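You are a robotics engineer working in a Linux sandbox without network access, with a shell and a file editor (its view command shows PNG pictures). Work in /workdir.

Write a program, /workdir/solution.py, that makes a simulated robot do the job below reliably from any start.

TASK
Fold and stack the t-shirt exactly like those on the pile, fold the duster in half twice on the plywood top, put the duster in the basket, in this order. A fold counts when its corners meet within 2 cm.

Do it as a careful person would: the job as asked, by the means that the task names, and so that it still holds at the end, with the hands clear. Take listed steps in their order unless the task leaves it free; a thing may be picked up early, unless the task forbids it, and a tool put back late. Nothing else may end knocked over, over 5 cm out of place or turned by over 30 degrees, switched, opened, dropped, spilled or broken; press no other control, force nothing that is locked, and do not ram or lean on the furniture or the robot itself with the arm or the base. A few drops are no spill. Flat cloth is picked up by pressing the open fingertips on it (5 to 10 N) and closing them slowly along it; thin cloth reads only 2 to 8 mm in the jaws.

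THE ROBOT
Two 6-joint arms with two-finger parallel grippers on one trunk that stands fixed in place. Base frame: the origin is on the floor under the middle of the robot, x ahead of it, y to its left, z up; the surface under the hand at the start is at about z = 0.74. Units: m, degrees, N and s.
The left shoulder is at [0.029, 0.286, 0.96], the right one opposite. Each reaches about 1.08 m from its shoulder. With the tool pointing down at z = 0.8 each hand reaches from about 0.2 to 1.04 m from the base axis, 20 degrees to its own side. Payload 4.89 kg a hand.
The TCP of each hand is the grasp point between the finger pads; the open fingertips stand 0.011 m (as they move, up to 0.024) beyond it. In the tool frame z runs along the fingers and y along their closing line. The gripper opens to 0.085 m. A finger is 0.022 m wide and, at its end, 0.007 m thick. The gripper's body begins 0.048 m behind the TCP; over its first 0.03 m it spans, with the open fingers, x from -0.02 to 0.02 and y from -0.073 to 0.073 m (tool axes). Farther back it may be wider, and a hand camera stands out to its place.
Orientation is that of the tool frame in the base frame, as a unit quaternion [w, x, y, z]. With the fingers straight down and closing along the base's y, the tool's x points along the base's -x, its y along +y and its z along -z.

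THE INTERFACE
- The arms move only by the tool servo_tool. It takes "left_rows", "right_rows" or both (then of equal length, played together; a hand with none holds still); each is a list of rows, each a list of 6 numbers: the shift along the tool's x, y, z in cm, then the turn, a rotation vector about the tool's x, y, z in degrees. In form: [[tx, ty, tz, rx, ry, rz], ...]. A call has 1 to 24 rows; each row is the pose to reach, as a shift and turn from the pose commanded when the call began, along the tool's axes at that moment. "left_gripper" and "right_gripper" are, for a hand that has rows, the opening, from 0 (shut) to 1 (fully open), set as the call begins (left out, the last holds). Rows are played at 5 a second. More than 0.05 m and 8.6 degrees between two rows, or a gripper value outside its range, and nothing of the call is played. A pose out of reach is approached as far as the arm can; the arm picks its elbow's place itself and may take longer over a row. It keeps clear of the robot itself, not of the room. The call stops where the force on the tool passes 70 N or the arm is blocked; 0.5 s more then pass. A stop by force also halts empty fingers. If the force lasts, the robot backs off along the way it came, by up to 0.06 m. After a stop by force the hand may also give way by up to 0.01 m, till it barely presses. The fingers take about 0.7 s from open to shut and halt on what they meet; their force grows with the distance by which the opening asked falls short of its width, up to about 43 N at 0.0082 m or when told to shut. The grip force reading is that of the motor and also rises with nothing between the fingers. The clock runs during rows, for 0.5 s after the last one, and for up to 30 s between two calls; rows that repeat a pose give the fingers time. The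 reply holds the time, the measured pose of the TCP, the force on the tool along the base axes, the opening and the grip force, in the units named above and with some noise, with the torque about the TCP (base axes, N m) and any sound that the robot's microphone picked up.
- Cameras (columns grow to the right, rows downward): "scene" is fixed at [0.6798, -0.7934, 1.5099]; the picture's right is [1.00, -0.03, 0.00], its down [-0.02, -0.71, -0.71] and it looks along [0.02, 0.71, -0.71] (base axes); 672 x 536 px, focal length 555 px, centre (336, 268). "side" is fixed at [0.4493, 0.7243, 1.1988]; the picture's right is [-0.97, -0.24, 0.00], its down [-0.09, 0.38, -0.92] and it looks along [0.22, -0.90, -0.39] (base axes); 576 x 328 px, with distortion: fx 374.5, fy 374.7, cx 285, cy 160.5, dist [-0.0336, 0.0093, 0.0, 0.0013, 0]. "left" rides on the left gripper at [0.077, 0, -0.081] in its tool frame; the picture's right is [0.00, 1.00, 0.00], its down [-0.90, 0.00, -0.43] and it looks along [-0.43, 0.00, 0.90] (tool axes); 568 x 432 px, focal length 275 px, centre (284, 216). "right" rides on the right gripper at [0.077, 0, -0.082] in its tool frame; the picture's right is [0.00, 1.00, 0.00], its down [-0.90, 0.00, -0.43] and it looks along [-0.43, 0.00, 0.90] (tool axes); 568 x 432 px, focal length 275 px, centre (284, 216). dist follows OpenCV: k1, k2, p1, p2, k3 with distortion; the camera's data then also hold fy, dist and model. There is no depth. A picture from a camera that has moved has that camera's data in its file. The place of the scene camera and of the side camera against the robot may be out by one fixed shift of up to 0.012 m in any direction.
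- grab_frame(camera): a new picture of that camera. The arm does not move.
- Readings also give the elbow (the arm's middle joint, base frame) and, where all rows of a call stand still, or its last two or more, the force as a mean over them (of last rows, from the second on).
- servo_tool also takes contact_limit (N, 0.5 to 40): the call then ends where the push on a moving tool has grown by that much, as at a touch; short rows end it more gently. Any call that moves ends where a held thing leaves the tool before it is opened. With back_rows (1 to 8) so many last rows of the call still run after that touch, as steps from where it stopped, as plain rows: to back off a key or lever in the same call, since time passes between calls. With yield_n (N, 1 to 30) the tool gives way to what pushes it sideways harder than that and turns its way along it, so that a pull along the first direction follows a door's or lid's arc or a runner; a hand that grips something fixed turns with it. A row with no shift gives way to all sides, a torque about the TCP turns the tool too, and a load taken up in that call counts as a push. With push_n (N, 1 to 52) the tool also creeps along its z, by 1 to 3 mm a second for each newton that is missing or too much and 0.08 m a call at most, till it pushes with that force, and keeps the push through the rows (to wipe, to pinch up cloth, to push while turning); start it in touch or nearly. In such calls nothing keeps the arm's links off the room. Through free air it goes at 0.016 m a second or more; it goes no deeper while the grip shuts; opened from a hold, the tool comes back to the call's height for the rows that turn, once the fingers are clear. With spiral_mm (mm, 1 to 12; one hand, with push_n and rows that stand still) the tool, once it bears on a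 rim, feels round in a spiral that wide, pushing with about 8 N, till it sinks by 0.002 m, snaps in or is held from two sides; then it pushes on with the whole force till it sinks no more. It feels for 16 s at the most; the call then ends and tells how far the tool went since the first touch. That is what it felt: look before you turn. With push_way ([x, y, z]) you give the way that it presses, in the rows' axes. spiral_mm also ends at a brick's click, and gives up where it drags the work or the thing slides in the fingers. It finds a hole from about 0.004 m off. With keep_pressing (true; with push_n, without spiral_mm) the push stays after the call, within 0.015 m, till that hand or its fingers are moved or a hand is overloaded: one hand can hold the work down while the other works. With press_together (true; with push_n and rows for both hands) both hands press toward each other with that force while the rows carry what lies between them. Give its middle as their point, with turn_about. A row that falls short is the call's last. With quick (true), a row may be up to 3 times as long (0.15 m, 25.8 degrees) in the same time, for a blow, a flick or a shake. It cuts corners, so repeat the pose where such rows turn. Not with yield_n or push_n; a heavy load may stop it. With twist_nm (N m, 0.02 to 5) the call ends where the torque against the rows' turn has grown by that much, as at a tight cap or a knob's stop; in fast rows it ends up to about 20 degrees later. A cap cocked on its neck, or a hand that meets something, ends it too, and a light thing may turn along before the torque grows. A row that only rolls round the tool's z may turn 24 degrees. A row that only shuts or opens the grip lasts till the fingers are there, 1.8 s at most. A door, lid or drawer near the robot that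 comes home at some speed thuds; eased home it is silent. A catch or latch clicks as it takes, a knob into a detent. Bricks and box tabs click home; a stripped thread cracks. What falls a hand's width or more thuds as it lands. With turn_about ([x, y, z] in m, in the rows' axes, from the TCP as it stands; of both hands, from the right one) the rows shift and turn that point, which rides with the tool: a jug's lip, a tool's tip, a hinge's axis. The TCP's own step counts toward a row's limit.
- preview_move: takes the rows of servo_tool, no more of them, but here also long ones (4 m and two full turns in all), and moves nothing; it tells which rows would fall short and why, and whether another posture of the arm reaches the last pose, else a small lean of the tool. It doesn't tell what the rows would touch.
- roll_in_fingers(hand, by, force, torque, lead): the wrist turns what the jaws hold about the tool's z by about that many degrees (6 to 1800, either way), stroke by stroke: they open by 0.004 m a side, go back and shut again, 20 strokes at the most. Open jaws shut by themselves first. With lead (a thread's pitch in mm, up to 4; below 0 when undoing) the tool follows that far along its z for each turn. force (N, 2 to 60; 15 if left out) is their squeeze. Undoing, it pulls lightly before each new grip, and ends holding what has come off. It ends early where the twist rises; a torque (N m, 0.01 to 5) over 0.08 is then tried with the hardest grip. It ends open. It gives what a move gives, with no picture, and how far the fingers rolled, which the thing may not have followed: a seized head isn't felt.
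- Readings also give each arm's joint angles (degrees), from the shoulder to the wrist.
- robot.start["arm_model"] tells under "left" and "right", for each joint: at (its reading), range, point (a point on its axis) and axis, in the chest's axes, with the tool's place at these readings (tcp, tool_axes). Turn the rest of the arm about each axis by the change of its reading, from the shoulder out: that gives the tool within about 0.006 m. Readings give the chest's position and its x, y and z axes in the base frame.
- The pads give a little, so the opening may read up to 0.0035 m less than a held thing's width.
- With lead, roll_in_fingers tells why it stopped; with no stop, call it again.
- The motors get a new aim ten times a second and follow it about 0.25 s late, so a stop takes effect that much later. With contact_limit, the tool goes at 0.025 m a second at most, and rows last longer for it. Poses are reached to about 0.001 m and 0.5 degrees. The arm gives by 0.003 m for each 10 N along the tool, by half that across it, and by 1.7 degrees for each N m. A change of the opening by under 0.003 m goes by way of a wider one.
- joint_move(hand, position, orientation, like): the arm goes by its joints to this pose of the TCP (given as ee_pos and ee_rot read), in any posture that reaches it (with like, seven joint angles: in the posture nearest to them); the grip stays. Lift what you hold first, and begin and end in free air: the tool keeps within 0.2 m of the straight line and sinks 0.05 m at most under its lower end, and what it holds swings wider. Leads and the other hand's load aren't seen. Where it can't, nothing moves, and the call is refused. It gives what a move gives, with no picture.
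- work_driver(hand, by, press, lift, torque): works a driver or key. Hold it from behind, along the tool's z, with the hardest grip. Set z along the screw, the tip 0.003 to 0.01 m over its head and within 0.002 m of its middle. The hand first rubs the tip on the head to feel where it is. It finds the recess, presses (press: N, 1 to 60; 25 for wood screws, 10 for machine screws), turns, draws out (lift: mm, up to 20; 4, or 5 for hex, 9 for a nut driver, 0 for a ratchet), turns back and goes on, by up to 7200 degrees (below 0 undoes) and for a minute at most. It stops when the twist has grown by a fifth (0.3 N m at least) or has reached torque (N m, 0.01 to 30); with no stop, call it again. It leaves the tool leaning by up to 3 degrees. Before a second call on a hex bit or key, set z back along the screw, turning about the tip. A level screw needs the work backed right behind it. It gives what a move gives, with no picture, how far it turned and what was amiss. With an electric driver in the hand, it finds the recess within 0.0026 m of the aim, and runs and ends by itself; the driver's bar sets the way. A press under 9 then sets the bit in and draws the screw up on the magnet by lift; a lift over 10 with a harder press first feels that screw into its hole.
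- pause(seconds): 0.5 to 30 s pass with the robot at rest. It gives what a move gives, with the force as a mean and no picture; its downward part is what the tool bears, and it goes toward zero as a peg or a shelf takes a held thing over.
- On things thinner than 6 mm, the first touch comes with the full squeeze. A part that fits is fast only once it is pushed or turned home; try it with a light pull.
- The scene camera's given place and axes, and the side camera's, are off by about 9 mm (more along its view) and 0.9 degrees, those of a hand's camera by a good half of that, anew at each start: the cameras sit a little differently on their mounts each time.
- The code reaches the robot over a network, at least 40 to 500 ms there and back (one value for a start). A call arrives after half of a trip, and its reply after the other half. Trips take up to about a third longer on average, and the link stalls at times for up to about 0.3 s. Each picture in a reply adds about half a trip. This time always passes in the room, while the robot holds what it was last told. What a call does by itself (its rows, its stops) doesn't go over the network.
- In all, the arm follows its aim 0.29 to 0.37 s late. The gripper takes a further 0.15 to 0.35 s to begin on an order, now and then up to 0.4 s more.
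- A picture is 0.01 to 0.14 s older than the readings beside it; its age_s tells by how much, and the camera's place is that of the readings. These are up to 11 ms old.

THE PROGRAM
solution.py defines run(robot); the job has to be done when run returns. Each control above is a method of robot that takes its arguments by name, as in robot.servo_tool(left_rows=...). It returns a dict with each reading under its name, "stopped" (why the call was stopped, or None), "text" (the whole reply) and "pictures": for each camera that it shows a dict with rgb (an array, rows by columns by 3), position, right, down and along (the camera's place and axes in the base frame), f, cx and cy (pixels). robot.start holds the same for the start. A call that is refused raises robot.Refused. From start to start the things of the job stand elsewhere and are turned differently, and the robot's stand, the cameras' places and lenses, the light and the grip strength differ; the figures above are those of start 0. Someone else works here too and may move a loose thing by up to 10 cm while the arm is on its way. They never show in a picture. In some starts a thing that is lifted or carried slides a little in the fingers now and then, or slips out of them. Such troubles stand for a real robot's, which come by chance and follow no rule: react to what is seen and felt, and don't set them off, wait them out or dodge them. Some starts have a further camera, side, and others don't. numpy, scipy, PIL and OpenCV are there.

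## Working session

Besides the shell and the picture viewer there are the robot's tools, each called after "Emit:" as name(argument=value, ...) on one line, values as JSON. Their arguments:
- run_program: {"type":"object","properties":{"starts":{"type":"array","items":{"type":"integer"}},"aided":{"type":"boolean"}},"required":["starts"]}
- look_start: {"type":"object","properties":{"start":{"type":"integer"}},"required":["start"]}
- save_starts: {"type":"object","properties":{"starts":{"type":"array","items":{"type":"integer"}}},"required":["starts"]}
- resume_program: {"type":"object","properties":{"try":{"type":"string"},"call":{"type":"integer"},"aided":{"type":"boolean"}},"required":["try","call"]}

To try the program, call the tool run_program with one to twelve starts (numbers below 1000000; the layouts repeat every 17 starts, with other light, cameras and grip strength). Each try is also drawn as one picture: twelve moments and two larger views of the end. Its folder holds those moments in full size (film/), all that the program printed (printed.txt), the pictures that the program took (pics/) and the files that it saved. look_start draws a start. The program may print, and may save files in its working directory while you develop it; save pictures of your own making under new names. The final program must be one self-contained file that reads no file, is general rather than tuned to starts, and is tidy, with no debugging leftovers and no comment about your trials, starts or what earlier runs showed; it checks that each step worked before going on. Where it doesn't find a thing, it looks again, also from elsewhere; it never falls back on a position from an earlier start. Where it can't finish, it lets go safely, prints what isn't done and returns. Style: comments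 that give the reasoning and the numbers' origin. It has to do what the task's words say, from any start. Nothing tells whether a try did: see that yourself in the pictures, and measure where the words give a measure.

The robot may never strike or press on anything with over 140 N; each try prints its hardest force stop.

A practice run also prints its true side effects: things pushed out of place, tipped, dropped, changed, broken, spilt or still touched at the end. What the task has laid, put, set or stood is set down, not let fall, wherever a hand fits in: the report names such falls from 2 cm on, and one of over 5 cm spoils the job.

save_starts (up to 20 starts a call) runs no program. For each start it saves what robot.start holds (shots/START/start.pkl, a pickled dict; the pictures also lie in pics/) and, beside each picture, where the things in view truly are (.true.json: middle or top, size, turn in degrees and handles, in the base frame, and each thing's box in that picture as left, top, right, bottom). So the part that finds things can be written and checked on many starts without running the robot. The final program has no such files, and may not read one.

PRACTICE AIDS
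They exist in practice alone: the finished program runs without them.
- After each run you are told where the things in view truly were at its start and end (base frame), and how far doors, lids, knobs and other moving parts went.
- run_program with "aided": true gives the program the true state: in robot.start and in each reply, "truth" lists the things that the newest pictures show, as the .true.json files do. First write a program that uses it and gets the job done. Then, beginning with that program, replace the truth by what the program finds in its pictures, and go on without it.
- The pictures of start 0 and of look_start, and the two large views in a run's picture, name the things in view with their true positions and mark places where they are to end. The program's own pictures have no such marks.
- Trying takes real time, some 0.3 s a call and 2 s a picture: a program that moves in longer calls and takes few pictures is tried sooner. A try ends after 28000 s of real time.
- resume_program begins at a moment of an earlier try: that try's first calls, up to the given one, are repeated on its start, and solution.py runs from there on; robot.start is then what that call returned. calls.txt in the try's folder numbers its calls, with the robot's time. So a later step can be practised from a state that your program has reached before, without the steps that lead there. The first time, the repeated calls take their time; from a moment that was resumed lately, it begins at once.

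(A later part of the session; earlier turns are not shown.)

Emit:
run_program(starts=[0,1,2,3,4,5,6,7,8,9,15,16])

```text
start 0: the program ran to its end; ended at 19 s after 13 calls; force stops 0; side effects: none; picture: runs/004_start0/film.png
truly, at the start (base frame, m): orange t-shirt middle [0.593, -0.445, 0.742]; duster middle [0.831, 0.082, 0.745]; plywood top top [0.63, -0.675, 0.74], turned -90.0 degrees; wash basket top [0.832, 0.081, 0.744], turned -79.0 degrees; folded orange t-shirt middle [0.434, 0.091, 0.769], turned -89.0 degrees; folded orange t-shirt middle [0.451, 0.096, 0.749], turned -91.0 degrees
truly, at the end (base frame, m): orange t-shirt middle [0.593, -0.445, 0.742]; duster middle [0.831, 0.082, 0.745]; plywood top top [0.63, -0.675, 0.74], turned -90.0 degrees; wash basket top [0.832, 0.081, 0.744], turned -79.0 degrees; folded orange t-shirt middle [0.434, 0.091, 0.769], turned -89.0 degrees; folded orange t-shirt middle [0.451, 0.096, 0.749], turned -91.0 degrees; basket middle [0.832, 0.081, 0.767], turned -79.0 degrees
truly, parts that move: light switch rocker turns from -7 (shut) to 7 (open) degrees: 7 at the start, 7 to 7 on the way, 7 at the end
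T0 1797870166.3550854 /workdir/runs/004_start0 2
[2s t=2.7] at stop=None | l [0.6186, 0.1215, 1.2476] F[-0.5, -0.6, 0.8] o0.0852 g0.2 | r [0.6608, -0.4494, 1.2762] F[0.6, -0.8, -0.2] o0.0852 g0.1
[8s t=7.7] at stop=None | l [0.6209, 0.1988, 1.2224] F[-0.6, 0.3, 0.2] o0.0852 g0.1 | r [0.5991, -0.361, 1.2857] F[-1.1, 0.4, -0.6] o0.0852 g0.0
[15s t=13.3] at stop=None | l [0.6073, 0.0631, 1.2195] F[0.2, -0.2, -0.5] o0.0852 g0.1 | r [0.6005, -0.5071, 1.2818] F[0.6, -0.4, -0.2] o0.0852 g0.1
[22s t=17.3] at stop=None | l [0.5981, 0.0791, 1.0181] F[0.1, -1.1, 0.7] o0.0852 g0.1 | r [0.5459, -0.348, 1.0482] F[-0.9, 0.3, 0.7] o0.0852 g0.1
T1 1797870192.8439243

start 1: the program ran to its end; ended at 14 s after 13 calls; force stops 0; side effects: none; picture: runs/004_start1/film.png
truly, at the start (base frame, m): orange t-shirt middle [0.595, -0.475, 0.742]; duster middle [0.802, 0.101, 0.745]; plywood top top [0.63, -0.675, 0.74], turned -90.0 degrees; wash basket top [0.802, 0.099, 0.744], turned -94.0 degrees; folded orange t-shirt middle [0.433, 0.091, 0.769], turned -89.0 degrees; folded orange t-shirt middle [0.451, 0.096, 0.749], turned -91.0 degrees; basket middle [0.802, 0.099, 0.767], turned -94.0 degrees
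truly, at the end (base frame, m): orange t-shirt middle [0.595, -0.475, 0.742]; duster middle [0.802, 0.101, 0.745]; plywood top top [0.63, -0.675, 0.74], turned -90.0 degrees; wash basket top [0.802, 0.099, 0.744], turned -94.0 degrees; folded orange t-shirt middle [0.433, 0.091, 0.769], turned -89.0 degrees; folded orange t-shirt middle [0.451, 0.096, 0.749], turned -91.0 degrees; basket middle [0.802, 0.099, 0.767], turned -94.0 degrees
truly, parts that move: light switch rocker turns from -7 (shut) to 7 (open) degrees: 7 at the start, 7 to 7 on the way, 7 at the end
T0 1797870249.7900972 /workdir/runs/004_start1 2
[2s t=2.6] at stop=None | l [0.6206, 0.1222, 1.251] F[-0.5, 0.5, 0.4] o0.0853 g0.0 | r [0.6602, -0.4499, 1.2798] F[-0.2, -0.2, 0.0] o0.085 g0.0
[8s t=6.4] at stop=None | l [0.6195, 0.1981, 1.2182] F[0.0, 0.4, -0.1] o0.0853 g0.1 | r [0.6007, -0.3601, 1.2797] F[-0.4, -0.6, -0.8] o0.085 g0.0
[14s t=10.8] at stop=None | l [0.6056, 0.058, 1.2188] F[0.2, -0.5, -0.3] o0.0853 g0.0 | r [0.5991, -0.507, 1.2807] F[-1.0, 0.2, 0.1] o0.085 g0.1
[18s t=13.8] at stop=None | l [0.6003, 0.0819, 1.0204] F[-0.6, 1.0, 0.1] o0.0853 g0.0 | r [0.5493, -0.349, 1.0517] F[-0.1, -0.8, 0.7] o0.085 g0.1
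T1 1797870270.4500327

start 2: the program ran to its end; ended at 14 s after 13 calls; force stops 0; side effects: none; picture: runs/004_start2/film.png
truly, at the start (base frame, m): orange t-shirt middle [0.598, -0.445, 0.742]; duster middle [0.845, 0.065, 0.745]; plywood top top [0.63, -0.675, 0.74], turned -90.0 degrees; wash basket top [0.846, 0.064, 0.744], turned -86.0 degrees; folded orange t-shirt middle [0.433, 0.091, 0.769], turned -89.0 degrees; folded orange t-shirt middle [0.451, 0.096, 0.749], turned -91.0 degrees
truly, at the end (base frame, m): orange t-shirt middle [0.598, -0.445, 0.742]; duster middle [0.845, 0.065, 0.745]; plywood top top [0.63, -0.675, 0.74], turned -90.0 degrees; wash basket top [0.846, 0.064, 0.744], turned -86.0 degrees; folded orange t-shirt middle [0.433, 0.091, 0.769], turned -89.0 degrees; folded orange t-shirt middle [0.451, 0.096, 0.749], turned -91.0 degrees; basket middle [0.846, 0.064, 0.767], turned -86.0 degrees
truly, parts that move: light switch rocker turns from -7 (shut) to 7 (open) degrees: 7 at the start, 7 to 7 on the way, 7 at the end
T0 1797870166.372732 /workdir/runs/004_start2 2
[2s t=2.5] at stop=None | l [0.62, 0.1195, 1.2493] F[-0.5, 0.1, 0.3] o0.0851 g0.0 | r [0.6616, -0.4498, 1.2802] F[-1.0, 0.3, 0.3] o0.0853 g0.0
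[7s t=6.2] at stop=None | l [0.6198, 0.2001, 1.2208] F[1.0, 0.0, -0.8] o0.0851 g0.0 | r [0.5979, -0.3604, 1.2802] F[0.5, 0.1, -0.6] o0.0853 g0.1
[14s t=10.7] at stop=None | l [0.6054, 0.059, 1.218] F[-0.1, -0.1, 0.6] o0.0851 g0.1 | r [0.6003, -0.5061, 1.2809] F[-0.3, 0.0, 0.5] o0.0853 g0.1
[19s t=13.6] at stop=None | l [0.5999, 0.0811, 1.0195] F[-0.2, 0.1, 0.1] o0.0851 g0.1 | r [0.5474, -0.3505, 1.0491] F[0.5, -0.4, -0.9] o0.0853 g0.1
T1 1797870189.1151817

start 3: the program ran to its end; ended at 18 s after 13 calls; force stops 0; side effects: none; picture: runs/004_start3/film.png
truly, at the start (base frame, m): orange t-shirt middle [0.595, -0.475, 0.742]; duster middle [0.792, 0.105, 0.745]; plywood top top [0.63, -0.675, 0.74], turned -90.0 degrees; wash basket top [0.792, 0.103, 0.744], turned -91.0 degrees; folded orange t-shirt middle [0.434, 0.091, 0.769], turned -89.0 degrees; folded orange t-shirt middle [0.451, 0.096, 0.749], turned -91.0 degrees; basket middle [0.792, 0.103, 0.767], turned -91.0 degrees
truly, at the end (base frame, m): orange t-shirt middle [0.595, -0.475, 0.742]; duster middle [0.792, 0.105, 0.745]; plywood top top [0.63, -0.675, 0.74], turned -90.0 degrees; wash basket top [0.792, 0.103, 0.744], turned -91.0 degrees; folded orange t-shirt middle [0.434, 0.091, 0.769], turned -89.0 degrees; folded orange t-shirt middle [0.451, 0.096, 0.749], turned -91.0 degrees; basket middle [0.792, 0.103, 0.767], turned -91.0 degrees
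truly, parts that move: light switch rocker turns from -7 (shut) to 7 (open) degrees: 7 at the start, 7 to 7 on the way, 7 at the end
T0 1797870248.5392265 /workdir/runs/004_start3 2
[2s t=2.7] at stop=None | l [0.6187, 0.1204, 1.2514] F[0.0, 0.1, 0.6] o0.0855 g0.0 | r [0.6626, -0.4495, 1.2791] F[1.0, 0.1, 0.2] o0.0851 g0.1
[8s t=7.3] at stop=None | l [0.621, 0.2004, 1.219] F[0.1, 0.2, -0.5] o0.0855 g0.0 | r [0.5971, -0.3601, 1.2809] F[0.0, 0.4, -0.3] o0.0851 g0.1
[14s t=12.6] at stop=None | l [0.6047, 0.0584, 1.2187] F[-0.1, -0.9, 0.4] o0.0855 g0.1 | r [0.5994, -0.5065, 1.2804] F[0.8, 0.3, 0.0] o0.0851 g0.1
[19s t=16.4] at stop=None | l [0.6007, 0.0798, 1.0185] F[-1.2, 0.4, 0.1] o0.0855 g0.0 | r [0.5491, -0.3522, 1.0486] F[-0.6, 0.1, 0.5] o0.0851 g0.0
T1 1797870270.6205928

start 4: the program ran to its end; ended at 21 s after 13 calls; force stops 0; side effects: none; picture: runs/004_start4/film.png
truly, at the start (base frame, m): orange t-shirt middle [0.592, -0.475, 0.742]; duster middle [0.818, 0.065, 0.745]; plywood top top [0.63, -0.675, 0.74], turned -90.0 degrees; wash basket top [0.819, 0.064, 0.744], turned -87.0 degrees; basket middle [0.819, 0.064, 0.767], turned -87.0 degrees; folded orange t-shirt middle [0.433, 0.091, 0.769], turned -89.0 degrees; folded orange t-shirt middle [0.451, 0.096, 0.749], turned -91.0 degrees
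truly, at the end (base frame, m): orange t-shirt middle [0.592, -0.475, 0.742]; duster middle [0.818, 0.065, 0.745]; plywood top top [0.63, -0.675, 0.74], turned -90.0 degrees; wash basket top [0.819, 0.064, 0.744], turned -87.0 degrees; folded orange t-shirt middle [0.433, 0.091, 0.769], turned -89.0 degrees; folded orange t-shirt middle [0.451, 0.096, 0.749], turned -91.0 degrees; basket middle [0.819, 0.064, 0.767], turned -87.0 degrees
truly, parts that move: light switch rocker turns from -7 (shut) to 7 (open) degrees: 7 at the start, 7 to 7 on the way, 7 at the end
T0 1797870258.4550848 /workdir/runs/004_start4 2
[2s t=3.0] at stop=None | l [0.6184, 0.1193, 1.2509] F[0.6, 0.0, -0.2] o0.0852 g0.0 | r [0.6596, -0.4488, 1.2809] F[-0.5, -0.2, -0.2] o0.0851 g0.0
[8s t=7.9] at stop=None | l [0.6209, 0.2012, 1.2199] F[1.1, 0.1, 0.1] o0.0852 g0.2 | r [0.5994, -0.3609, 1.2795] F[-0.1, -0.3, -0.4] o0.0851 g0.1
[14s t=12.0] at stop=None | l [0.6115, 0.1083, 1.2191] F[-0.2, -0.3, 0.5] o0.0852 g0.1 | r [0.6006, -0.4445, 1.2792] F[-1.2, 1.0, 0.5] o0.0851 g0.0
[20s t=18.6] at stop=None | l [0.6003, 0.0785, 1.0203] F[0.9, -0.1, -0.6] o0.0852 g0.0 | r [0.5505, -0.351, 1.0498] F[0.0, -0.5, 0.4] o0.0851 g0.1
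T1 1797870281.962543

start 5: the program ran to its end; ended at 16 s after 13 calls; force stops 0; side effects: none; picture: runs/004_start5/film.png
truly, at the start (base frame, m): orange t-shirt middle [0.594, -0.445, 0.742]; duster middle [0.826, 0.069, 0.745]; plywood top top [0.63, -0.675, 0.74], turned -90.0 degrees; wash basket top [0.827, 0.068, 0.744], turned -92.0 degrees; folded orange t-shirt middle [0.434, 0.091, 0.769], turned -89.0 degrees; folded orange t-shirt middle [0.451, 0.096, 0.749], turned -91.0 degrees; basket middle [0.827, 0.068, 0.767], turned -92.0 degrees
truly, at the end (base frame, m): orange t-shirt middle [0.594, -0.445, 0.742]; duster middle [0.826, 0.069, 0.745]; plywood top top [0.63, -0.675, 0.74], turned -90.0 degrees; wash basket top [0.827, 0.068, 0.744], turned -92.0 degrees; folded orange t-shirt middle [0.434, 0.091, 0.769], turned -89.0 degrees; folded orange t-shirt middle [0.451, 0.096, 0.749], turned -91.0 degrees; basket middle [0.827, 0.068, 0.767], turned -92.0 degrees
truly, parts that move: light switch rocker turns from -7 (shut) to 7 (open) degrees: 7 at the start, 7 to 7 on the way, 7 at the end
T0 1797870245.892927 /workdir/runs/004_start5 2
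[3s t=2.6] at stop=None | l [0.6191, 0.1197, 1.2495] F[-0.2, 0.1, 0.3] o0.0851 g0.1 | r [0.6593, -0.4512, 1.2803] F[-1.1, 0.1, 0.4] o0.0853 g0.2
[8s t=6.7] at stop=None | l [0.6208, 0.2002, 1.2202] F[-0.3, 0.7, 0.4] o0.0851 g0.0 | r [0.6003, -0.359, 1.2795] F[1.1, -0.1, 0.5] o0.0853 g0.2
[14s t=11.4] at stop=None | l [0.6058, 0.0595, 1.2195] F[-0.4, 0.7, -0.1] o0.0851 g0.0 | r [0.6009, -0.5059, 1.2795] F[0.3, -0.3, 0.9] o0.0853 g0.0
[19s t=14.6] at stop=None | l [0.5992, 0.0809, 1.0196] F[-0.5, -0.9, -0.5] o0.0851 g0.0 | r [0.5497, -0.3493, 1.0512] F[-0.3, -0.3, 0.0] o0.0853 g0.0
T1 1797870267.7392576

start 6: the program ran to its end; ended at 16 s after 13 calls; force stops 0; side effects: none; picture: runs/004_start6/film.png
truly, at the start (base frame, m): orange t-shirt middle [0.597, -0.445, 0.742]; duster middle [0.816, 0.069, 0.745]; plywood top top [0.63, -0.675, 0.74], turned -90.0 degrees; wash basket top [0.817, 0.068, 0.744], turned -92.0 degrees; folded orange t-shirt middle [0.433, 0.091, 0.769], turned -89.0 degrees; folded orange t-shirt middle [0.451, 0.096, 0.749], turned -91.0 degrees; basket middle [0.817, 0.068, 0.767], turned -92.0 degrees
truly, at the end (base frame, m): orange t-shirt middle [0.597, -0.445, 0.742]; duster middle [0.816, 0.069, 0.745]; plywood top top [0.63, -0.675, 0.74], turned -90.0 degrees; wash basket top [0.817, 0.068, 0.744], turned -92.0 degrees; folded orange t-shirt middle [0.433, 0.091, 0.769], turned -89.0 degrees; folded orange t-shirt middle [0.451, 0.096, 0.749], turned -91.0 degrees; basket middle [0.817, 0.068, 0.767], turned -92.0 degrees
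truly, parts that move: light switch rocker turns from -7 (shut) to 7 (open) degrees: 7 at the start, 7 to 7 on the way, 7 at the end
T0 1797870166.3331695 /workdir/runs/004_start6 2
[3s t=3.2] at stop=None | l [0.6193, 0.1187, 1.2488] F[-0.2, 0.0, -0.4] o0.085 g0.1 | r [0.6598, -0.451, 1.2795] F[0.3, -0.4, -0.6] o0.0853 g0.1
[9s t=7.7] at stop=None | l [0.6211, 0.2018, 1.2207] F[0.4, -0.8, 1.3] o0.085 g0.0 | r [0.5996, -0.3591, 1.2805] F[-0.1, -0.3, -0.4] o0.0853 g0.1
[15s t=12.1] at stop=None | l [0.606, 0.0589, 1.2191] F[-0.4, 0.2, -0.3] o0.085 g0.1 | r [0.6004, -0.5067, 1.2815] F[-0.8, -0.3, 0.2] o0.0853 g0.0
[20s t=15.0] at stop=None | l [0.5993, 0.0794, 1.0202] F[-0.7, -0.4, -0.2] o0.085 g0.1 | r [0.5503, -0.3497, 1.0501] F[-0.5, -0.2, 0.6] o0.0853 g0.1
T1 1797870190.6894307

start 7: the program ran to its end; ended at 21 s after 13 calls; force stops 0; side effects: none; picture: runs/004_start7/film.png
truly, at the start (base frame, m): orange t-shirt middle [0.593, -0.445, 0.742]; duster middle [0.831, 0.078, 0.745]; plywood top top [0.63, -0.675, 0.74], turned -90.0 degrees; wash basket top [0.832, 0.077, 0.744], turned -96.0 degrees; folded orange t-shirt middle [0.434, 0.091, 0.769], turned -89.0 degrees; folded orange t-shirt middle [0.451, 0.096, 0.749], turned -91.0 degrees; basket middle [0.832, 0.077, 0.767], turned -96.0 degrees
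truly, at the end (base frame, m): orange t-shirt middle [0.593, -0.445, 0.742]; duster middle [0.831, 0.078, 0.745]; plywood top top [0.63, -0.675, 0.74], turned -90.0 degrees; wash basket top [0.832, 0.077, 0.744], turned -96.0 degrees; folded orange t-shirt middle [0.434, 0.091, 0.769], turned -89.0 degrees; folded orange t-shirt middle [0.451, 0.096, 0.749], turned -91.0 degrees; basket middle [0.832, 0.077, 0.767], turned -96.0 degrees
truly, parts that move: light switch rocker turns from -7 (shut) to 7 (open) degrees: 7 at the start, 7 to 7 on the way, 7 at the end
T0 1797870212.7025838 /workdir/runs/004_start7 2
[4s t=4.0] at stop=None | l [0.6187, 0.1205, 1.2513] F[0.5, 0.2, 0.2] o0.0852 g0.1 | r [0.6622, -0.4499, 1.2816] F[0.1, 0.3, -0.2] o0.085 g0.1
[10s t=9.5] at stop=None | l [0.6224, 0.1989, 1.2177] F[0.3, 0.4, -0.1] o0.0852 g0.1 | r [0.5978, -0.3598, 1.2784] F[0.1, 0.7, -0.1] o0.085 g0.1
[18s t=15.1] at stop=None | l [0.6059, 0.0584, 1.2184] F[0.5, 0.3, -0.4] o0.0852 g0.1 | r [0.6003, -0.5061, 1.2798] F[-1.0, -0.4, 1.0] o0.085 g0.0
[24s t=19.0] at stop=None | l [0.5991, 0.0796, 1.0215] F[-0.3, 0.0, 0.0] o0.0852 g0.1 | r [0.5471, -0.3498, 1.0512] F[0.7, 0.0, -0.8] o0.085 g0.0
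T1 1797870240.9867516

start 8: the program ran to its end; ended at 16 s after 13 calls; force stops 0; side effects: none; picture: runs/004_start8/film.png
truly, at the start (base frame, m): orange t-shirt middle [0.595, -0.445, 0.742]; duster middle [0.852, 0.065, 0.745]; plywood top top [0.63, -0.675, 0.74], turned -90.0 degrees; wash basket top [0.853, 0.064, 0.744], turned -86.0 degrees; folded orange t-shirt middle [0.434, 0.091, 0.769], turned -89.0 degrees; folded orange t-shirt middle [0.451, 0.096, 0.749], turned -91.0 degrees
truly, at the end (base frame, m): orange t-shirt middle [0.595, -0.445, 0.742]; duster middle [0.852, 0.065, 0.745]; plywood top top [0.63, -0.675, 0.74], turned -90.0 degrees; wash basket top [0.853, 0.064, 0.744], turned -86.0 degrees; folded orange t-shirt middle [0.434, 0.091, 0.769], turned -89.0 degrees; folded orange t-shirt middle [0.451, 0.096, 0.749], turned -91.0 degrees; basket middle [0.853, 0.064, 0.767], turned -86.0 degrees
truly, parts that move: light switch rocker turns from -7 (shut) to 7 (open) degrees: 7 at the start, 7 to 7 on the way, 7 at the end
T0 1797870205.589012 /workdir/runs/004_start8 2
[3s t=3.7] at stop=None | l [0.6199, 0.1201, 1.2519] F[1.0, 0.5, -0.7] o0.0849 g0.0 | r [0.6587, -0.4479, 1.2791] F[0.1, -0.4, -0.5] o0.0849 g0.0
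[9s t=8.2] at stop=None | l [0.6212, 0.1989, 1.2178] F[-0.5, -0.5, 0.8] o0.0849 g0.0 | r [0.6016, -0.3632, 1.2816] F[-0.3, 0.4, 0.1] o0.0849 g0.1
[15s t=12.5] at stop=None | l [0.6066, 0.0586, 1.2194] F[-0.1, -0.7, 0.1] o0.0849 g0.0 | r [0.5993, -0.5063, 1.2805] F[-0.3, 0.1, 1.3] o0.0849 g0.1
[19s t=15.3] at stop=None | l [0.598, 0.0805, 1.0189] F[-0.2, 0.4, -0.3] o0.0849 g0.1 | r [0.5523, -0.3514, 1.0477] F[0.2, 1.1, 0.0] o0.0849 g0.1
T1 1797870229.6466742

start 9: the program ran to its end; ended at 18 s after 13 calls; force stops 0; side effects: none; picture: runs/004_start9/film.png
truly, at the start (base frame, m): orange t-shirt middle [0.595, -0.475, 0.742]; duster middle [0.803, 0.105, 0.745]; plywood top top [0.63, -0.675, 0.74], turned -90.0 degrees; wash basket top [0.804, 0.103, 0.744], turned -91.0 degrees; basket middle [0.804, 0.103, 0.767], turned -91.0 degrees; folded orange t-shirt middle [0.433, 0.091, 0.769], turned -89.0 degrees; folded orange t-shirt middle [0.451, 0.096, 0.749], turned -91.0 degrees
truly, at the end (base frame, m): orange t-shirt middle [0.595, -0.475, 0.742]; duster middle [0.803, 0.105, 0.745]; plywood top top [0.63, -0.675, 0.74], turned -90.0 degrees; wash basket top [0.804, 0.103, 0.744], turned -91.0 degrees; folded orange t-shirt middle [0.433, 0.091, 0.769], turned -89.0 degrees; folded orange t-shirt middle [0.451, 0.096, 0.749], turned -91.0 degrees; basket middle [0.804, 0.103, 0.767], turned -91.0 degrees
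truly, parts that move: light switch rocker turns from -7 (shut) to 7 (open) degrees: 7 at the start, 7 to 7 on the way, 7 at the end
T0 1797870202.5087836 /workdir/runs/004_start9 2
[2s t=2.0] at stop=None | l [0.6189, 0.1188, 1.2505] F[-0.3, -0.8, -0.2] o0.0851 g0.0 | r [0.6609, -0.4487, 1.2806] F[0.0, -0.2, -0.5] o0.0853 g0.0
[8s t=6.2] at stop=None | l [0.6203, 0.2007, 1.2186] F[0.6, -0.8, 0.2] o0.0851 g0.1 | r [0.5996, -0.361, 1.2795] F[0.7, 1.0, 0.2] o0.0853 g0.0
[14s t=10.1] at stop=None | l [0.6129, 0.109, 1.2204] F[0.0, 0.3, -0.5] o0.0851 g0.0 | r [0.6002, -0.4448, 1.2804] F[0.9, -0.1, 0.0] o0.0853 g0.1
[21s t=16.3] at stop=None | l [0.6004, 0.0796, 1.0185] F[0.1, -0.3, -0.4] o0.0851 g0.1 | r [0.5501, -0.3491, 1.0496] F[-0.1, -0.1, -0.2] o0.0853 g0.1
T1 1797870229.5236096

start 15: the program ran to its end; ended at 16 s after 13 calls; force stops 0; side effects: none; picture: runs/004_start15/film.png
truly, at the start (base frame, m): orange t-shirt middle [0.597, -0.475, 0.742]; duster middle [0.784, 0.098, 0.745]; plywood top top [0.63, -0.675, 0.74], turned -90.0 degrees; wash basket top [0.785, 0.097, 0.744], turned -90.0 degrees; folded orange t-shirt middle [0.434, 0.091, 0.769], turned -89.0 degrees; folded orange t-shirt middle [0.451, 0.096, 0.749], turned -91.0 degrees; basket middle [0.785, 0.097, 0.767], turned -90.0 degrees
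truly, at the end (base frame, m): orange t-shirt middle [0.597, -0.475, 0.742]; duster middle [0.784, 0.098, 0.745]; plywood top top [0.63, -0.675, 0.74], turned -90.0 degrees; wash basket top [0.785, 0.097, 0.744], turned -90.0 degrees; folded orange t-shirt middle [0.434, 0.091, 0.769], turned -89.0 degrees; folded orange t-shirt middle [0.451, 0.096, 0.749], turned -91.0 degrees; basket middle [0.785, 0.097, 0.767], turned -90.0 degrees
truly, parts that move: light switch rocker turns from -7 (shut) to 7 (open) degrees: 7 at the start, 7 to 7 on the way, 7 at the end
T0 1797870166.361544 /workdir/runs/004_start15 2
[3s t=3.5] at stop=None | l [0.6201, 0.1213, 1.2496] F[-0.7, -0.3, -1.3] o0.0851 g0.1 | r [0.6596, -0.4495, 1.2809] F[-0.4, 0.4, -1.1] o0.0854 g0.1
[8s t=7.2] at stop=None | l [0.6206, 0.1991, 1.2202] F[-0.6, -0.3, -0.3] o0.0851 g0.0 | r [0.6, -0.3597, 1.2799] F[-0.2, -0.1, 0.2] o0.0854 g0.1
[15s t=11.5] at stop=None | l [0.6058, 0.0585, 1.2187] F[-0.2, 0.3, 0.1] o0.0851 g0.0 | r [0.5997, -0.5069, 1.2799] F[-0.4, -0.2, 0.2] o0.0854 g0.1
[21s t=15.0] at stop=None | l [0.5992, 0.0803, 1.0209] F[-1.0, 0.1, 0.5] o0.0851 g0.0 | r [0.5514, -0.3512, 1.0504] F[1.1, 0.2, -0.2] o0.0854 g0.1
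T1 1797870190.78016

start 16: the program ran to its end; ended at 18 s after 13 calls; force stops 0; side effects: none; picture: runs/004_start16/film.png
truly, at the start (base frame, m): orange t-shirt middle [0.597, -0.475, 0.742]; duster middle [0.784, 0.098, 0.745]; plywood top top [0.63, -0.675, 0.74], turned -90.0 degrees; wash basket top [0.785, 0.097, 0.744], turned -90.0 degrees; folded orange t-shirt middle [0.434, 0.091, 0.769], turned -89.0 degrees; basket middle [0.785, 0.097, 0.767], turned -90.0 degrees; folded orange t-shirt middle [0.451, 0.096, 0.749], turned -91.0 degrees
truly, at the end (base frame, m): orange t-shirt middle [0.597, -0.475, 0.742]; duster middle [0.784, 0.098, 0.745]; plywood top top [0.63, -0.675, 0.74], turned -90.0 degrees; wash basket top [0.785, 0.097, 0.744], turned -90.0 degrees; folded orange t-shirt middle [0.434, 0.091, 0.769], turned -89.0 degrees; folded orange t-shirt middle [0.451, 0.096, 0.749], turned -91.0 degrees; basket middle [0.785, 0.097, 0.767], turned -90.0 degrees
truly, parts that move: light switch rocker turns from -7 (shut) to 7 (open) degrees: 7 at the start, 7 to 7 on the way, 7 at the end
T0 1797870202.9444697 /workdir/runs/004_start16 2
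[3s t=2.5] at stop=None | l [0.6195, 0.119, 1.249] F[-0.2, -0.4, 0.5] o0.0854 g0.0 | r [0.6609, -0.4499, 1.2799] F[0.0, -0.6, 0.4] o0.0851 g0.1
[9s t=7.2] at stop=None | l [0.6204, 0.2017, 1.22] F[-0.2, 0.2, 0.1] o0.0854 g0.0 | r [0.5989, -0.3599, 1.2797] F[-0.8, 0.5, -0.4] o0.0851 g0.0
[16s t=12.4] at stop=None | l [0.6071, 0.0635, 1.2201] F[-0.4, -0.7, 0.1] o0.0854 g0.1 | r [0.5997, -0.5068, 1.2804] F[-0.8, -0.6, -0.4] o0.0851 g0.1
[21s t=16.1] at stop=None | l [0.5992, 0.0821, 1.02] F[-0.5, 0.6, -0.3] o0.0854 g0.1 | r [0.5483, -0.3507, 1.0492] F[-0.1, -0.1, 1.1] o0.0851 g0.1
T1 1797870229.5901892
```

```bash
cd /workdir; grep -H '^T[01]' runs/*/printed.txt
```

```text
runs/004_start0/printed.txt:T0 1797870166.3550854 /workdir/runs/004_start0 2
runs/004_start0/printed.txt:T1 1797870192.8439243
runs/004_start1/printed.txt:T0 1797870249.7900972 /workdir/runs/004_start1 2
runs/004_start1/printed.txt:T1 1797870270.4500327
runs/004_start15/printed.txt:T0 1797870166.361544 /workdir/runs/004_start15 2
runs/004_start15/printed.txt:T1 1797870190.78016
runs/004_start16/printed.txt:T0 1797870202.9444697 /workdir/runs/004_start16 2
runs/004_start16/printed.txt:T1 1797870229.5901892
runs/004_start2/printed.txt:T0 1797870166.372732 /workdir/runs/004_start2 2
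runs/004_start2/printed.txt:T1 1797870189.1151817
runs/004_start3/printed.txt:T0 1797870248.5392265 /workdir/runs/004_start3 2
runs/004_start3/printed.txt:T1 1797870270.6205928
runs/004_start4/printed.txt:T0 1797870258.4550848 /workdir/runs/004_start4 2
runs/004_start4/printed.txt:T1 1797870281.962543
runs/004_start5/printed.txt:T0 1797870245.892927 /workdir/runs/004_start5 2
runs/004_start5/printed.txt:T1 1797870267.7392576
runs/004_start6/printed.txt:T0 1797870166.3331695 /workdir/runs/004_start6 2
runs/004_start6/printed.txt:T1 1797870190.6894307
runs/004_start7/printed.txt:T0 1797870212.7025838 /workdir/runs/004_start7 2
runs/004_start7/printed.txt:T1 1797870240.9867516
runs/004_start8/printed.txt:T0 1797870205.589012 /workdir/runs/004_start8 2
runs/004_start8/printed.txt:T1 1797870229.6466742
runs/004_start9/printed.txt:T0 1797870202.5087836 /workdir/runs/004_start9 2
runs/004_start9/printed.txt:T1 1797870229.5236096
```

```bash
cd /workdir; cat > dev/lib1.py <<'EOF'
import numpy as np, cv2, time, json
from scipy.spatial.transform import Rotation as Rot
TABLE=0.74
TIP=0.024
HANDS=('left','right')
DRY=False
def quatR(q): return Rot.from_quat([q[1],q[2],q[3],q[0]])
DOWN=quatR([0,0,1,0])
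def unit(deg): return np.array([np.cos(np.radians(deg)),np.sin(np.radians(deg))])
def pose(xy,h,yaw=0,lean=(0,0)): return np.array([xy[0],xy[1],h,yaw,lean[0],lean[1]],float)
def tcp(p):
    R=Rot.from_rotvec([p[5],-p[4],0],degrees=True)*Rot.from_euler('z',p[3],degrees=True)*DOWN
    return np.array([p[0],p[1],TABLE+p[2]+(0.06 if DRY and p[2]<0.2 else 0)*(1-p[2]/0.2)])-TIP*R.apply([0,0,1]),R
class Bot:
    def __init__(s,robot):
        s.r=robot; s.last=robot.start; s.t0=time.time(); s.f=open('log.txt','w'); s.n=0
        s.cmd={h:(s.pos(h),s.rot(h)) for h in HANDS}
        s.at={h:pose(s.pos(h),s.pos(h)[2]-TIP-TABLE) for h in HANDS}
        s.truth={t['name']:t for t in robot.start.get('truth',[])}
    def pos(s,h): return np.array(s.last[h+'_ee_pos'])
    def rot(s,h): return quatR(s.last[h+'_ee_rot'])
    def say(s,*a): print(*a,file=s.f,flush=True)
    def log(s,tag=''):
        L=s.last
        s.say(f"#{s.n} [{time.time()-s.t0:.0f}s t={L['t']:.1f}] {tag}",*[f"| {h[0]} {np.round(s.pos(h),3).tolist()} e{np.round(1000*(s.pos(h)-s.cmd[h][0])).astype(int).tolist()} F{L.get(h+'_mean force',L[h+'_ft_force'])} o{L[h+'_opening']}" for h in HANDS])
        for l in L['text'].split('\n'):
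            if not l.startswith(('left_','right_','chest','t:','left joints','right joints')): s.say('      !!',l)
        for t in L.get('truth',[]): s.truth[t['name']]=t
    def tell(s,name):
        t=s.truth[name]; s.say('   truth',name,t['centre'],t['corners'],t['top_z'])
    def servo(s,**k):
        s.last=s.r.servo_tool(**k); s.n+=1; return s.last
    def play(s,paths,grip=None,tag='',**k):
        n=len(next(iter(paths.values()))); m=-(-n//24); size=-(-n//m)
        for i in range(0,n,size):
            a=dict(k)
            for h,p in paths.items():
                p0,R0=s.cmd[h]; inv=R0.inv(); rows=[tcp(q) for q in p[i:i+size]]
                a[h+'_rows']=[[*map(float,100*inv.apply(q-p0)),*map(float,(inv*R).as_rotvec(degrees=True))] for q,R in rows]
                s.cmd[h]=rows[-1]; s.at[h]=p[i:i+size][-1]
                if grip and h in grip: a[h+'_gripper']=min(1,grip[h]/0.085)
            s.servo(**a); s.log(tag)
            for h in paths:
                if np.linalg.norm(s.pos(h)-s.cmd[h][0])>0.012: s.say('      !! off',h,s.last[h+'_joint angles']); s.cmd[h]=(s.pos(h),s.rot(h))
        return s.last
    def go(s,step=0.04,turn=7.5,grip=None,hold=0,ease=True,tag='',opts={},**goals):
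        W={h:np.vstack([s.at[h],g]) for h,g in goals.items()}
        seg=np.zeros(len(next(iter(W.values())))-1)
        for w in W.values():
            T=[tcp(p) for p in w]
            d=np.array([np.linalg.norm(T[i+1][0]-T[i][0]) for i in range(len(T)-1)])
            seg=np.maximum(seg,np.maximum(d/step,np.linalg.norm(np.diff(w[:,3:],axis=0),axis=1)/turn))
        c=np.r_[0,np.cumsum(seg+1e-6)]
        n=int(np.ceil(c[-1]+(1 if ease else 0))); wts=np.ones(n)
        if ease and n>2: wts[[0,-1]]=0.5
        t=np.r_[np.cumsum(wts)/wts.sum(),np.ones(hold)]*c[-1]
        return s.play({h:np.stack([np.interp(t,c,w[:,j]) for j in range(6)],1) for h,w in W.items()},grip,tag,**opts)
    def sync(s,hands):
        for h in hands: s.cmd[h]=(s.pos(h),s.cmd[h][1])
    def pic(s,*cs):
        for c in cs:
            r=s.r.grab_frame(camera=c); s.n+=1
            for t in r.get('truth',[]): s.truth[t['name']]=t
        return r['pictures'][c]
    def pinch(s,width=0.04,steps=(0,),force=7,base=0,**spots):
        s.go(grip={h:width for h in spots},tag='over',**{h:[pose(p,max(0.12,base+0.08),p[3],p[4:]),pose(p,base+0.012+0.011*np.sin(np.radians(np.hypot(*p[4:]))),p[3],p[4:])] for h,p in spots.items()},hold=2)
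        if DRY: s.say('      joints',[s.last[h+'_joint angles'] for h in spots]); return
        s.sync(spots)
        low={h:pose(p,s.at[h][2]-0.007,p[3],p[4:]) for h,p in spots.items()}
        s.play({h:[low[h]] for h in spots},tag='press',push_n=force)
        for w in steps:
            s.servo(push_n=force,**{h+'_rows':[[0]*6]*2 for h in spots},**{h+'_gripper':w/0.085 for h in spots}); s.log('close')
        for h in spots:
            z=s.cmd[h][1].apply([0,0,1]); F=-np.dot(s.last[h+'_ft_force'],z)
            s.cmd[h]=(s.cmd[h][0]+z*((s.pos(h)-s.cmd[h][0])@z+0.0003*F),s.cmd[h][1])
    def release(s,hands,width=0.03,back=(0,0)):
        s.go(grip={h:width for h in hands},step=0.02,tag='open',hold=2,ease=False,**{h:s.at[h] for h in hands})
        s.go(step=0.03,tag='up',**{h:[s.at[h]+[back[0],back[1],0.04,0,0,0],s.at[h]+[back[0],back[1],0.15,0,0,0]] for h in hands})
EOF
cat > dev/e3.py <<'EOF'
HALF=0.134
def shirt_truth(b):
    C=np.array(b.truth['orange t-shirt']['corners'])[:,:2]
    i=min(range(4),key=lambda i:abs(np.linalg.norm(C[i]-C[(i+1)%4])-0.498))
    a,c=C[i],C[(i+1)%4]; hem=(a+c)/2; t=(c-a)/np.linalg.norm(c-a); u=np.array([-t[1],t[0]])
    if u@(C.mean(0)-hem)<0: u=-u
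    return hem+0.35*u,u
def heading(v): return np.degrees(np.arctan2(v[1],v[0]))
def look(b,tag=''):
    b.go(right=pose((0.62,-0.45),0.5,0,(-15,0)),left=pose((0.55,0.1),0.47,0,(-12,0)),grip={'left':0.085,'right':0.085},tag='look',step=0.045)
    if not DRY: b.pic('right','scene'); b.tell('orange t-shirt')
def ridge(c,a,collar,off,spread=0):
    """ends of the line off (toward far) from the middle of a shirt whose axis toward +y is at angle a"""
    u=unit(a); n=unit(a-90); e=(0.298,0.33) if collar>0 else (0.33,0.298)
    return {'left':c+off*n+(e[0]+spread/2)*u,'right':c+off*n-(e[1]+spread/2)*u}
def fold_under(b,c0,a0,c1,a1,collar,side,path,spread,steps,tilt=0,lift=None,flip=False):
    """side +1 far, -1 near"""
    P=ridge(c0,a0,collar,side*HALF)
    def reach_lean(xy,h): 
        return 20 if np.linalg.norm(xy-[0.06,0.42])>0.89 else 0
    ll=reach_lean(P['left'],0)
    b.pinch(steps=steps,left=pose(P['left'],0,a0,-ll*unit(a0)),right=pose(P['right'],0,a0))
    W={h:[] for h in HANDS}
    def add(f,inward,h,t=0):
        a=a0+(a1-a0)*f; Q=ridge(c0+(c1-c0)*f,a,collar,side*(HALF-inward),spread)
        tv=-side*t*unit(a-90)
        l2=20 if max(np.linalg.norm(Q['left']-[0.06,0.42])+0.3*h,0)>0.88 else 0
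        W['left'].append(pose(Q['left'],h,a,tv-max(ll,l2)*unit(a))); W['right'].append(pose(Q['right'],h,a,tv))
    for f,i,h in lift: add(f,i,h)
    b.go(step=0.035,hold=2,tag='lift',**W)
    if not DRY: b.pic('right','side')
    W={h:[] for h in HANDS}
    for k,(i,h) in enumerate(path): add(1,i,h,tilt*(k+1)/len(path))
    b.go(step=0.025,tag='lay',**W)
    if not DRY: b.pic('right')
    b.release(HANDS,back=side*unit(a1-90)*0.03*(tilt>0))
def half_fold(b,c,a,spread,steps,lean):
    u=unit(a); n=unit(a-90)
    b.pinch(steps=steps,left=pose(c-0.10*n,0,a-90),right=pose(c+0.10*n,0,a-90,-lean*n))
    def both(c,a,h,ll=(0,0)):
        n=unit(a-90); w=0.10+spread/2
        return pose(c-w*n,h,a-90,ll),pose(c+w*n,h,a-90,-lean*n)
    S=[both(c,a,0.03),both(c+0.02*u,a,0.2,-15*u),both(c+0.06*u,a,0.40,-20*u)]
    b.go(step=0.04,tag='lift',left=[s[0] for s in S],right=[s[1] for s in S],hold=2)
    if not DRY: b.pic('scene','side')
    S=[both(np.array([0.6,-0.15]),a/2,0.42),both(np.array([0.635,0.095]),0,0.40)]
    b.go(step=0.035,turn=6,tag='carry',left=[s[0] for s in S],right=[s[1] for s in S],hold=2)
    if not DRY: b.pic('scene','side')
    S=[both(np.array([x,0.095]),0,h) for x,h in [(0.625,0.37),(0.36,0.12),(0.275,0.055)]]
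    b.go(step=0.025,tag='lay',left=[s[0] for s in S],right=[s[1] for s in S])
    if not DRY: b.pic('side')
    b.release(HANDS)
def lane_shirt(b,first,spread,steps,tilt,lean):
    c0,u=shirt_truth(b); collar=1 if u[1]>0 else -1; a0=heading(u*collar)
    c1,a1=np.array([0.47,-0.445]),76
    fold_under(b,c0,a0,c1,a1,collar,first,[(0.14,0.12),(0.015,0.012)],spread,steps,tilt,lift=[(0,0.005,0.04),(0.3,0.1,0.2),(0.7,0.22,0.30),(1,0.29,0.26)])
    look(b)
    fold_under(b,c1,a1,c1,a1,collar,-first,[(0.12,0.105),(0.018,0.014)],spread,steps,tilt,lift=[(0,0.008,0.04),(0,0.06,0.13),(0,0.15,0.21),(0,0.245,0.24)])
    look(b)
    half_fold(b,c1,a1,spread/3,steps,lean)
    look(b)
    if not DRY: b.pic('left','side')
def lane_duster(b,steps,single):
    c0,u=shirt_truth(b); collar=1 if u[1]>0 else -1; a0=heading(u*collar)
    p=c0+0.27*unit(a0)
    b.pinch(steps=steps,right=pose(p,0,0))
    b.go(right=[pose(p+[0,-0.1],0.12),pose((0.6,-0.6),0.2),pose((0.6,-0.95),0.08)],step=0.048,tag='away')
    b.go(right=pose((0.6,-0.8),0.3),grip={'right':0.06},tag='drop',step=0.048)
    def frame():
        C=np.array(b.truth['duster']['corners'])[:,:2]; c=C.mean(0)
        e=max([C[1]-C[0],C[2]-C[1],C[3]-C[2],C[0]-C[3]],key=lambda v:v[0]/np.linalg.norm(v))
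        return c,heading(e)
    c,a=frame(); u=unit(a); n=unit(a+90)
    def both(c,a,h,w): return dict(left=pose(c+w*unit(a+90),h,a),right=pose(c-w*unit(a+90),h,a))
    def seq(L): return {h:[l[h] for l in L] for h in HANDS}
    b.go(tag='to',**both(c-0.105*u,a,0.25,0.105))
    b.pinch(steps=steps,base=0.004,width=0.03,**both(c-0.105*u,a,0,0.105))
    w=0.105+0.002
    b.go(tag='lift',step=0.035,**seq([both(c-0.1*u,a,0.05,w),both(c-0.03*u,a,0.2,w),both(c-0.03*u,a,0.32,w)]))
    if not DRY: b.pic('scene','side')
    b.go(tag='carry',step=0.04,**seq([both(np.array([0.68,-0.25]),0,0.31,w),both(np.array([0.66,-0.25]),0,0.24,w)]))
    b.go(tag='lay',step=0.025,**seq([both(np.array([0.46,-0.25]),0,0.06,w),both(np.array([0.39,-0.25]),0,0.012,w)]))
    b.release(HANDS)
    def dlook():
        b.go(right=pose((0.53,-0.28),0.27,0,(-15,0)),left=pose((0.55,0.1),0.3,0,(-12,0)),grip={'left':0.085,'right':0.085},tag='look',step=0.045)
        if not DRY: b.pic('right'); b.tell('duster')
    dlook()
    c,a=frame()
    if DRY: c,a=np.array([0.5,-0.25]),0
    u=unit(a); w=0.122
    b.pinch(steps=steps,width=0.03,**both(c,a,0,0.12))
    b.go(tag='lift',step=0.03,**seq([both(c,a,0.13,w)]))
    if not DRY: b.pic('side','right')
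    b.go(tag='lay',step=0.02,**seq([both(c-0.03*u,a,0.105,w),both(c-0.11*u,a,0.035,w),both(c-0.15*u,a,0.012,w)]))
    b.release(HANDS); dlook()
    c,a=frame()
    if DRY: c,a=np.array([0.42,-0.25]),0
    n=unit(a+90)
    b.pinch(steps=steps,width=0.04,right=pose(c,0,a))
    b.go(tag='lift',step=0.03,right=pose(c,0.15,a))
    if not DRY: b.pic('side','right','scene')
    b.go(tag='lay',step=0.02,right=[pose(c-0.03*n,0.12,a),pose(c-0.13*n,0.035,a),pose(c-0.17*n,0.015,a)])
    b.release(['right']); dlook()
    c,a=frame()
    if DRY: c,a=np.array([0.42,-0.35]),0
    b.pinch(steps=steps,width=0.05,right=pose(c,0,a))
    b.go(tag='lift',step=0.03,right=pose(c,0.16,a))
    if not DRY: b.pic('side','right','scene')
    k=np.array(b.truth['wash basket']['top'][:2])
    b.go(tag='carry',step=0.04,right=[pose(k+[-0.02,-0.02],0.18,a),pose(k+[-0.02,-0.02],0.025,a)])
    b.release(['right'])
    b.go(right=pose((0.55,-0.28),0.3,0),left=pose((0.75,0.1),0.3,0,(-12,0)),grip={'left':0.085},tag='look')
    if not DRY: b.pic('left'); b.tell('duster')
def run(robot):
    b=Bot(robot); key=round(b.pos('left')[0],4)
    if key==0.5335: lane_shirt(b,-1,0.01,(0,),0,0)        # start 0
    if key==0.5392: lane_shirt(b,+1,0.02,(0.02,0),30,20)  # start 6
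    if key==0.5221: lane_shirt(b,+1,0.006,(0.02,0),0,15)  # start 1
    if key==0.527: lane_duster(b,(0.015,0),True)          # start 3
EOF
(cat dev/lib1.py; echo DRY=True; cat dev/e3.py) > solution.py
```

```text
(no output)
```

Emit:
run_program(starts=[0,6,1,3], aided=true)

```text
start 0: the program crashed; ended at 47 s after 14 calls; force stops 0; side effects: none; picture: runs/005_start0/film.png
truly, at the start (base frame, m): orange t-shirt middle [0.593, -0.445, 0.742]; duster middle [0.831, 0.082, 0.745]; plywood top top [0.63, -0.675, 0.74], turned -90.0 degrees; wash basket top [0.832, 0.081, 0.744], turned -79.0 degrees; folded orange t-shirt middle [0.434, 0.091, 0.769], turned -89.0 degrees; folded orange t-shirt middle [0.451, 0.096, 0.749], turned -91.0 degrees
truly, at the end (base frame, m): orange t-shirt middle [0.593, -0.445, 0.742]; duster middle [0.831, 0.082, 0.745]; plywood top top [0.63, -0.675, 0.74], turned -90.0 degrees; wash basket top [0.832, 0.081, 0.744], turned -79.0 degrees
truly, parts that move: light switch rocker turns from -7 (shut) to 7 (open) degrees: 7 at the start, 7 to 7 on the way, 7 at the end
Traceback (most recent call last):
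  File "solution.py", line 195, in run
    if key==0.5335: lane_shirt(b,-1,0.01,(0,),0,0)        # start 0
                    ~~~~~~~~~~^^^^^^^^^^^^^^^^^^^^
  File "solution.py", line 139, in lane_shirt
    half_fold(b,c1,a1,spread/3,steps,lean)
    ~~~~~~~~~^^^^^^^^^^^^^^^^^^^^^^^^^^^^^
  File "solution.py", line 123, in half_fold
    b.go(step=0.04,tag='lift',left=[s[0] for s in S],right=[s[1] for s in S],hold=2)
    ~~~~^^^^^^^^^^^^^^^^^^^^^^^^^^^^^^^^^^^^^^^^^^^^^^^^^^^^^^^^^^^^^^^^^^^^^^^^^^^^
  File "solution.py", line 57, in go
    return s.play({h:np.stack([np.interp(t,c,w[:,j]) for j in range(6)],1) for h,w in W.items()},grip,tag,**opts)
           ~~~~~~^^^^^^^^^^^^^^^^^^^^^^^^^^^^^^^^^^^^^^^^^^^^^^^^^^^^^^^^^^^^^^^^^^^^^^^^^^^^^^^^^^^^^^^^^^^^^^^^
  File "solution.py", line 42, in play
    s.servo(**a); s.log(tag)
    ~~~~~~~^^^^^
  File "solution.py", line 32, in servo
    s.last=s.r.servo_tool(**k); s.n+=1; return s.last
           ~~~~~~~~~~~~~~^^^^^
Refused: row 1 steps farther than a row can; nothing moved

start 6: the program crashed; ended at 16 s after 6 calls; force stops 0; side effects: none; picture: runs/005_start6/film.png
truly, at the start (base frame, m): orange t-shirt middle [0.597, -0.445, 0.742]; duster middle [0.816, 0.069, 0.745]; plywood top top [0.63, -0.675, 0.74], turned -90.0 degrees; wash basket top [0.817, 0.068, 0.744], turned -92.0 degrees; folded orange t-shirt middle [0.433, 0.091, 0.769], turned -89.0 degrees; folded orange t-shirt middle [0.451, 0.096, 0.749], turned -91.0 degrees; basket middle [0.817, 0.068, 0.767], turned -92.0 degrees
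truly, at the end (base frame, m): orange t-shirt middle [0.597, -0.445, 0.742]; duster middle [0.816, 0.069, 0.745]; plywood top top [0.63, -0.675, 0.74], turned -90.0 degrees; wash basket top [0.817, 0.068, 0.744], turned -92.0 degrees; basket middle [0.817, 0.068, 0.767], turned -92.0 degrees; folded orange t-shirt middle [0.433, 0.091, 0.769], turned -89.0 degrees; folded orange t-shirt middle [0.451, 0.096, 0.749], turned -91.0 degrees; spark plug carton middle [0.515, -1.18, 0.751], turned -90.0 degrees; brake pad carton middle [0.585, -1.18, 0.751], turned -90.0 degrees; fork seal carton middle [0.668, -1.18, 0.75], turned -90.0 degrees
Traceback (most recent call last):
  File "solution.py", line 196, in run
    if key==0.5392: lane_shirt(b,+1,0.02,(0.02,0),30,20)  # start 6
                    ~~~~~~~~~~^^^^^^^^^^^^^^^^^^^^^^^^^^
  File "solution.py", line 136, in lane_shirt
    look(b)
    ~~~~^^^
  File "solution.py", line 89, in look
    b.go(right=pose((0.62,-0.45),0.5,0,(-15,0)),left=pose((0.55,0.1),0.47,0,(-12,0)),grip={'left':0.085,'right':0.085},tag='look',step=0.045)
    ~~~~^^^^^^^^^^^^^^^^^^^^^^^^^^^^^^^^^^^^^^^^^^^^^^^^^^^^^^^^^^^^^^^^^^^^^^^^^^^^^^^^^^^^^^^^^^^^^^^^^^^^^^^^^^^^^^^^^^^^^^^^^^^^^^^^^^^^^
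  File "solution.py", line 57, in go
    return s.play({h:np.stack([np.interp(t,c,w[:,j]) for j in range(6)],1) for h,w in W.items()},grip,tag,**opts)
           ~~~~~~^^^^^^^^^^^^^^^^^^^^^^^^^^^^^^^^^^^^^^^^^^^^^^^^^^^^^^^^^^^^^^^^^^^^^^^^^^^^^^^^^^^^^^^^^^^^^^^^
  File "solution.py", line 42, in play
    s.servo(**a); s.log(tag)
    ~~~~~~~^^^^^
  File "solution.py", line 32, in servo
    s.last=s.r.servo_tool(**k); s.n+=1; return s.last
           ~~~~~~~~~~~~~~^^^^^
Refused: row 1 steps farther than a row can; nothing moved

start 1: the program ran to its end; ended at 65 s after 19 calls; force stops 0; side effects: none; picture: runs/005_start1/film.png
truly, at the start (base frame, m): orange t-shirt middle [0.595, -0.475, 0.742]; duster middle [0.802, 0.101, 0.745]; plywood top top [0.63, -0.675, 0.74], turned -90.0 degrees; wash basket top [0.802, 0.099, 0.744], turned -94.0 degrees; folded orange t-shirt middle [0.433, 0.091, 0.769], turned -89.0 degrees; folded orange t-shirt middle [0.451, 0.096, 0.749], turned -91.0 degrees; basket middle [0.802, 0.099, 0.767], turned -94.0 degrees
truly, at the end (base frame, m): orange t-shirt middle [0.595, -0.475, 0.742]; duster middle [0.802, 0.101, 0.745]; plywood top top [0.63, -0.675, 0.74], turned -90.0 degrees; wash basket top [0.802, 0.099, 0.744], turned -94.0 degrees
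truly, parts that move: light switch rocker turns from -7 (shut) to 7 (open) degrees: 7 at the start, 7 to 7 on the way, 7 at the end

start 3: the program crashed; ended at 9 s after 3 calls; force stops 0; side effects: none; picture: runs/005_start3/film.png
truly, at the start (base frame, m): orange t-shirt middle [0.595, -0.475, 0.742]; duster middle [0.792, 0.105, 0.745]; plywood top top [0.63, -0.675, 0.74], turned -90.0 degrees; wash basket top [0.792, 0.103, 0.744], turned -91.0 degrees; folded orange t-shirt middle [0.434, 0.091, 0.769], turned -89.0 degrees; folded orange t-shirt middle [0.451, 0.096, 0.749], turned -91.0 degrees; basket middle [0.792, 0.103, 0.767], turned -91.0 degrees
truly, at the end (base frame, m): orange t-shirt middle [0.595, -0.475, 0.742]; duster middle [0.792, 0.105, 0.745]; plywood top top [0.63, -0.675, 0.74], turned -90.0 degrees; wash basket top [0.792, 0.103, 0.744], turned -91.0 degrees; brake pad carton middle [0.585, -1.18, 0.751], turned -90.0 degrees; fork seal carton middle [0.668, -1.18, 0.75], turned -90.0 degrees; spark plug carton middle [0.515, -1.18, 0.751], turned -90.0 degrees; folded orange t-shirt middle [0.434, 0.091, 0.769], turned -89.0 degrees; folded orange t-shirt middle [0.451, 0.096, 0.749], turned -91.0 degrees; green flat box left side middle [0.458, -1.289, 0.741], turned to 0.0 degrees (shut 90.0, open 0.0); basket middle [0.792, 0.103, 0.767], turned -91.0 degrees; green flat box left front ear middle [0.351, -1.289, 0.741], turned to -0.0 degrees (shut 90.0, open 0.0)
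truly, parts that move: green flat box left side turns from 90 (shut) to 0 (open) degrees: 0 at the start, 0 to 0 on the way, 0 at the end; green flat box left front ear turns from 90 (shut) to 0 (open) degrees: -0 at the start, -0 to -0 on the way, -0 at the end
Traceback (most recent call last):
  File "solution.py", line 198, in run
    if key==0.527: lane_duster(b,(0.015,0),True)          # start 3
                   ~~~~~~~~~~~^^^^^^^^^^^^^^^^^^
  File "solution.py", line 147, in lane_duster
    b.go(right=pose((0.6,-0.8),0.3),grip={'right':0.06},tag='drop',step=0.048)
    ~~~~^^^^^^^^^^^^^^^^^^^^^^^^^^^^^^^^^^^^^^^^^^^^^^^^^^^^^^^^^^^^^^^^^^^^^^
  File "solution.py", line 57, in go
    return s.play({h:np.stack([np.interp(t,c,w[:,j]) for j in range(6)],1) for h,w in W.items()},grip,tag,**opts)
           ~~~~~~^^^^^^^^^^^^^^^^^^^^^^^^^^^^^^^^^^^^^^^^^^^^^^^^^^^^^^^^^^^^^^^^^^^^^^^^^^^^^^^^^^^^^^^^^^^^^^^^
  File "solution.py", line 42, in play
    s.servo(**a); s.log(tag)
    ~~~~~~~^^^^^
  File "solution.py", line 32, in servo
    s.last=s.r.servo_tool(**k); s.n+=1; return s.last
           ~~~~~~~~~~~~~~^^^^^
Refused: row 4 steps farther than a row can; nothing moved
```

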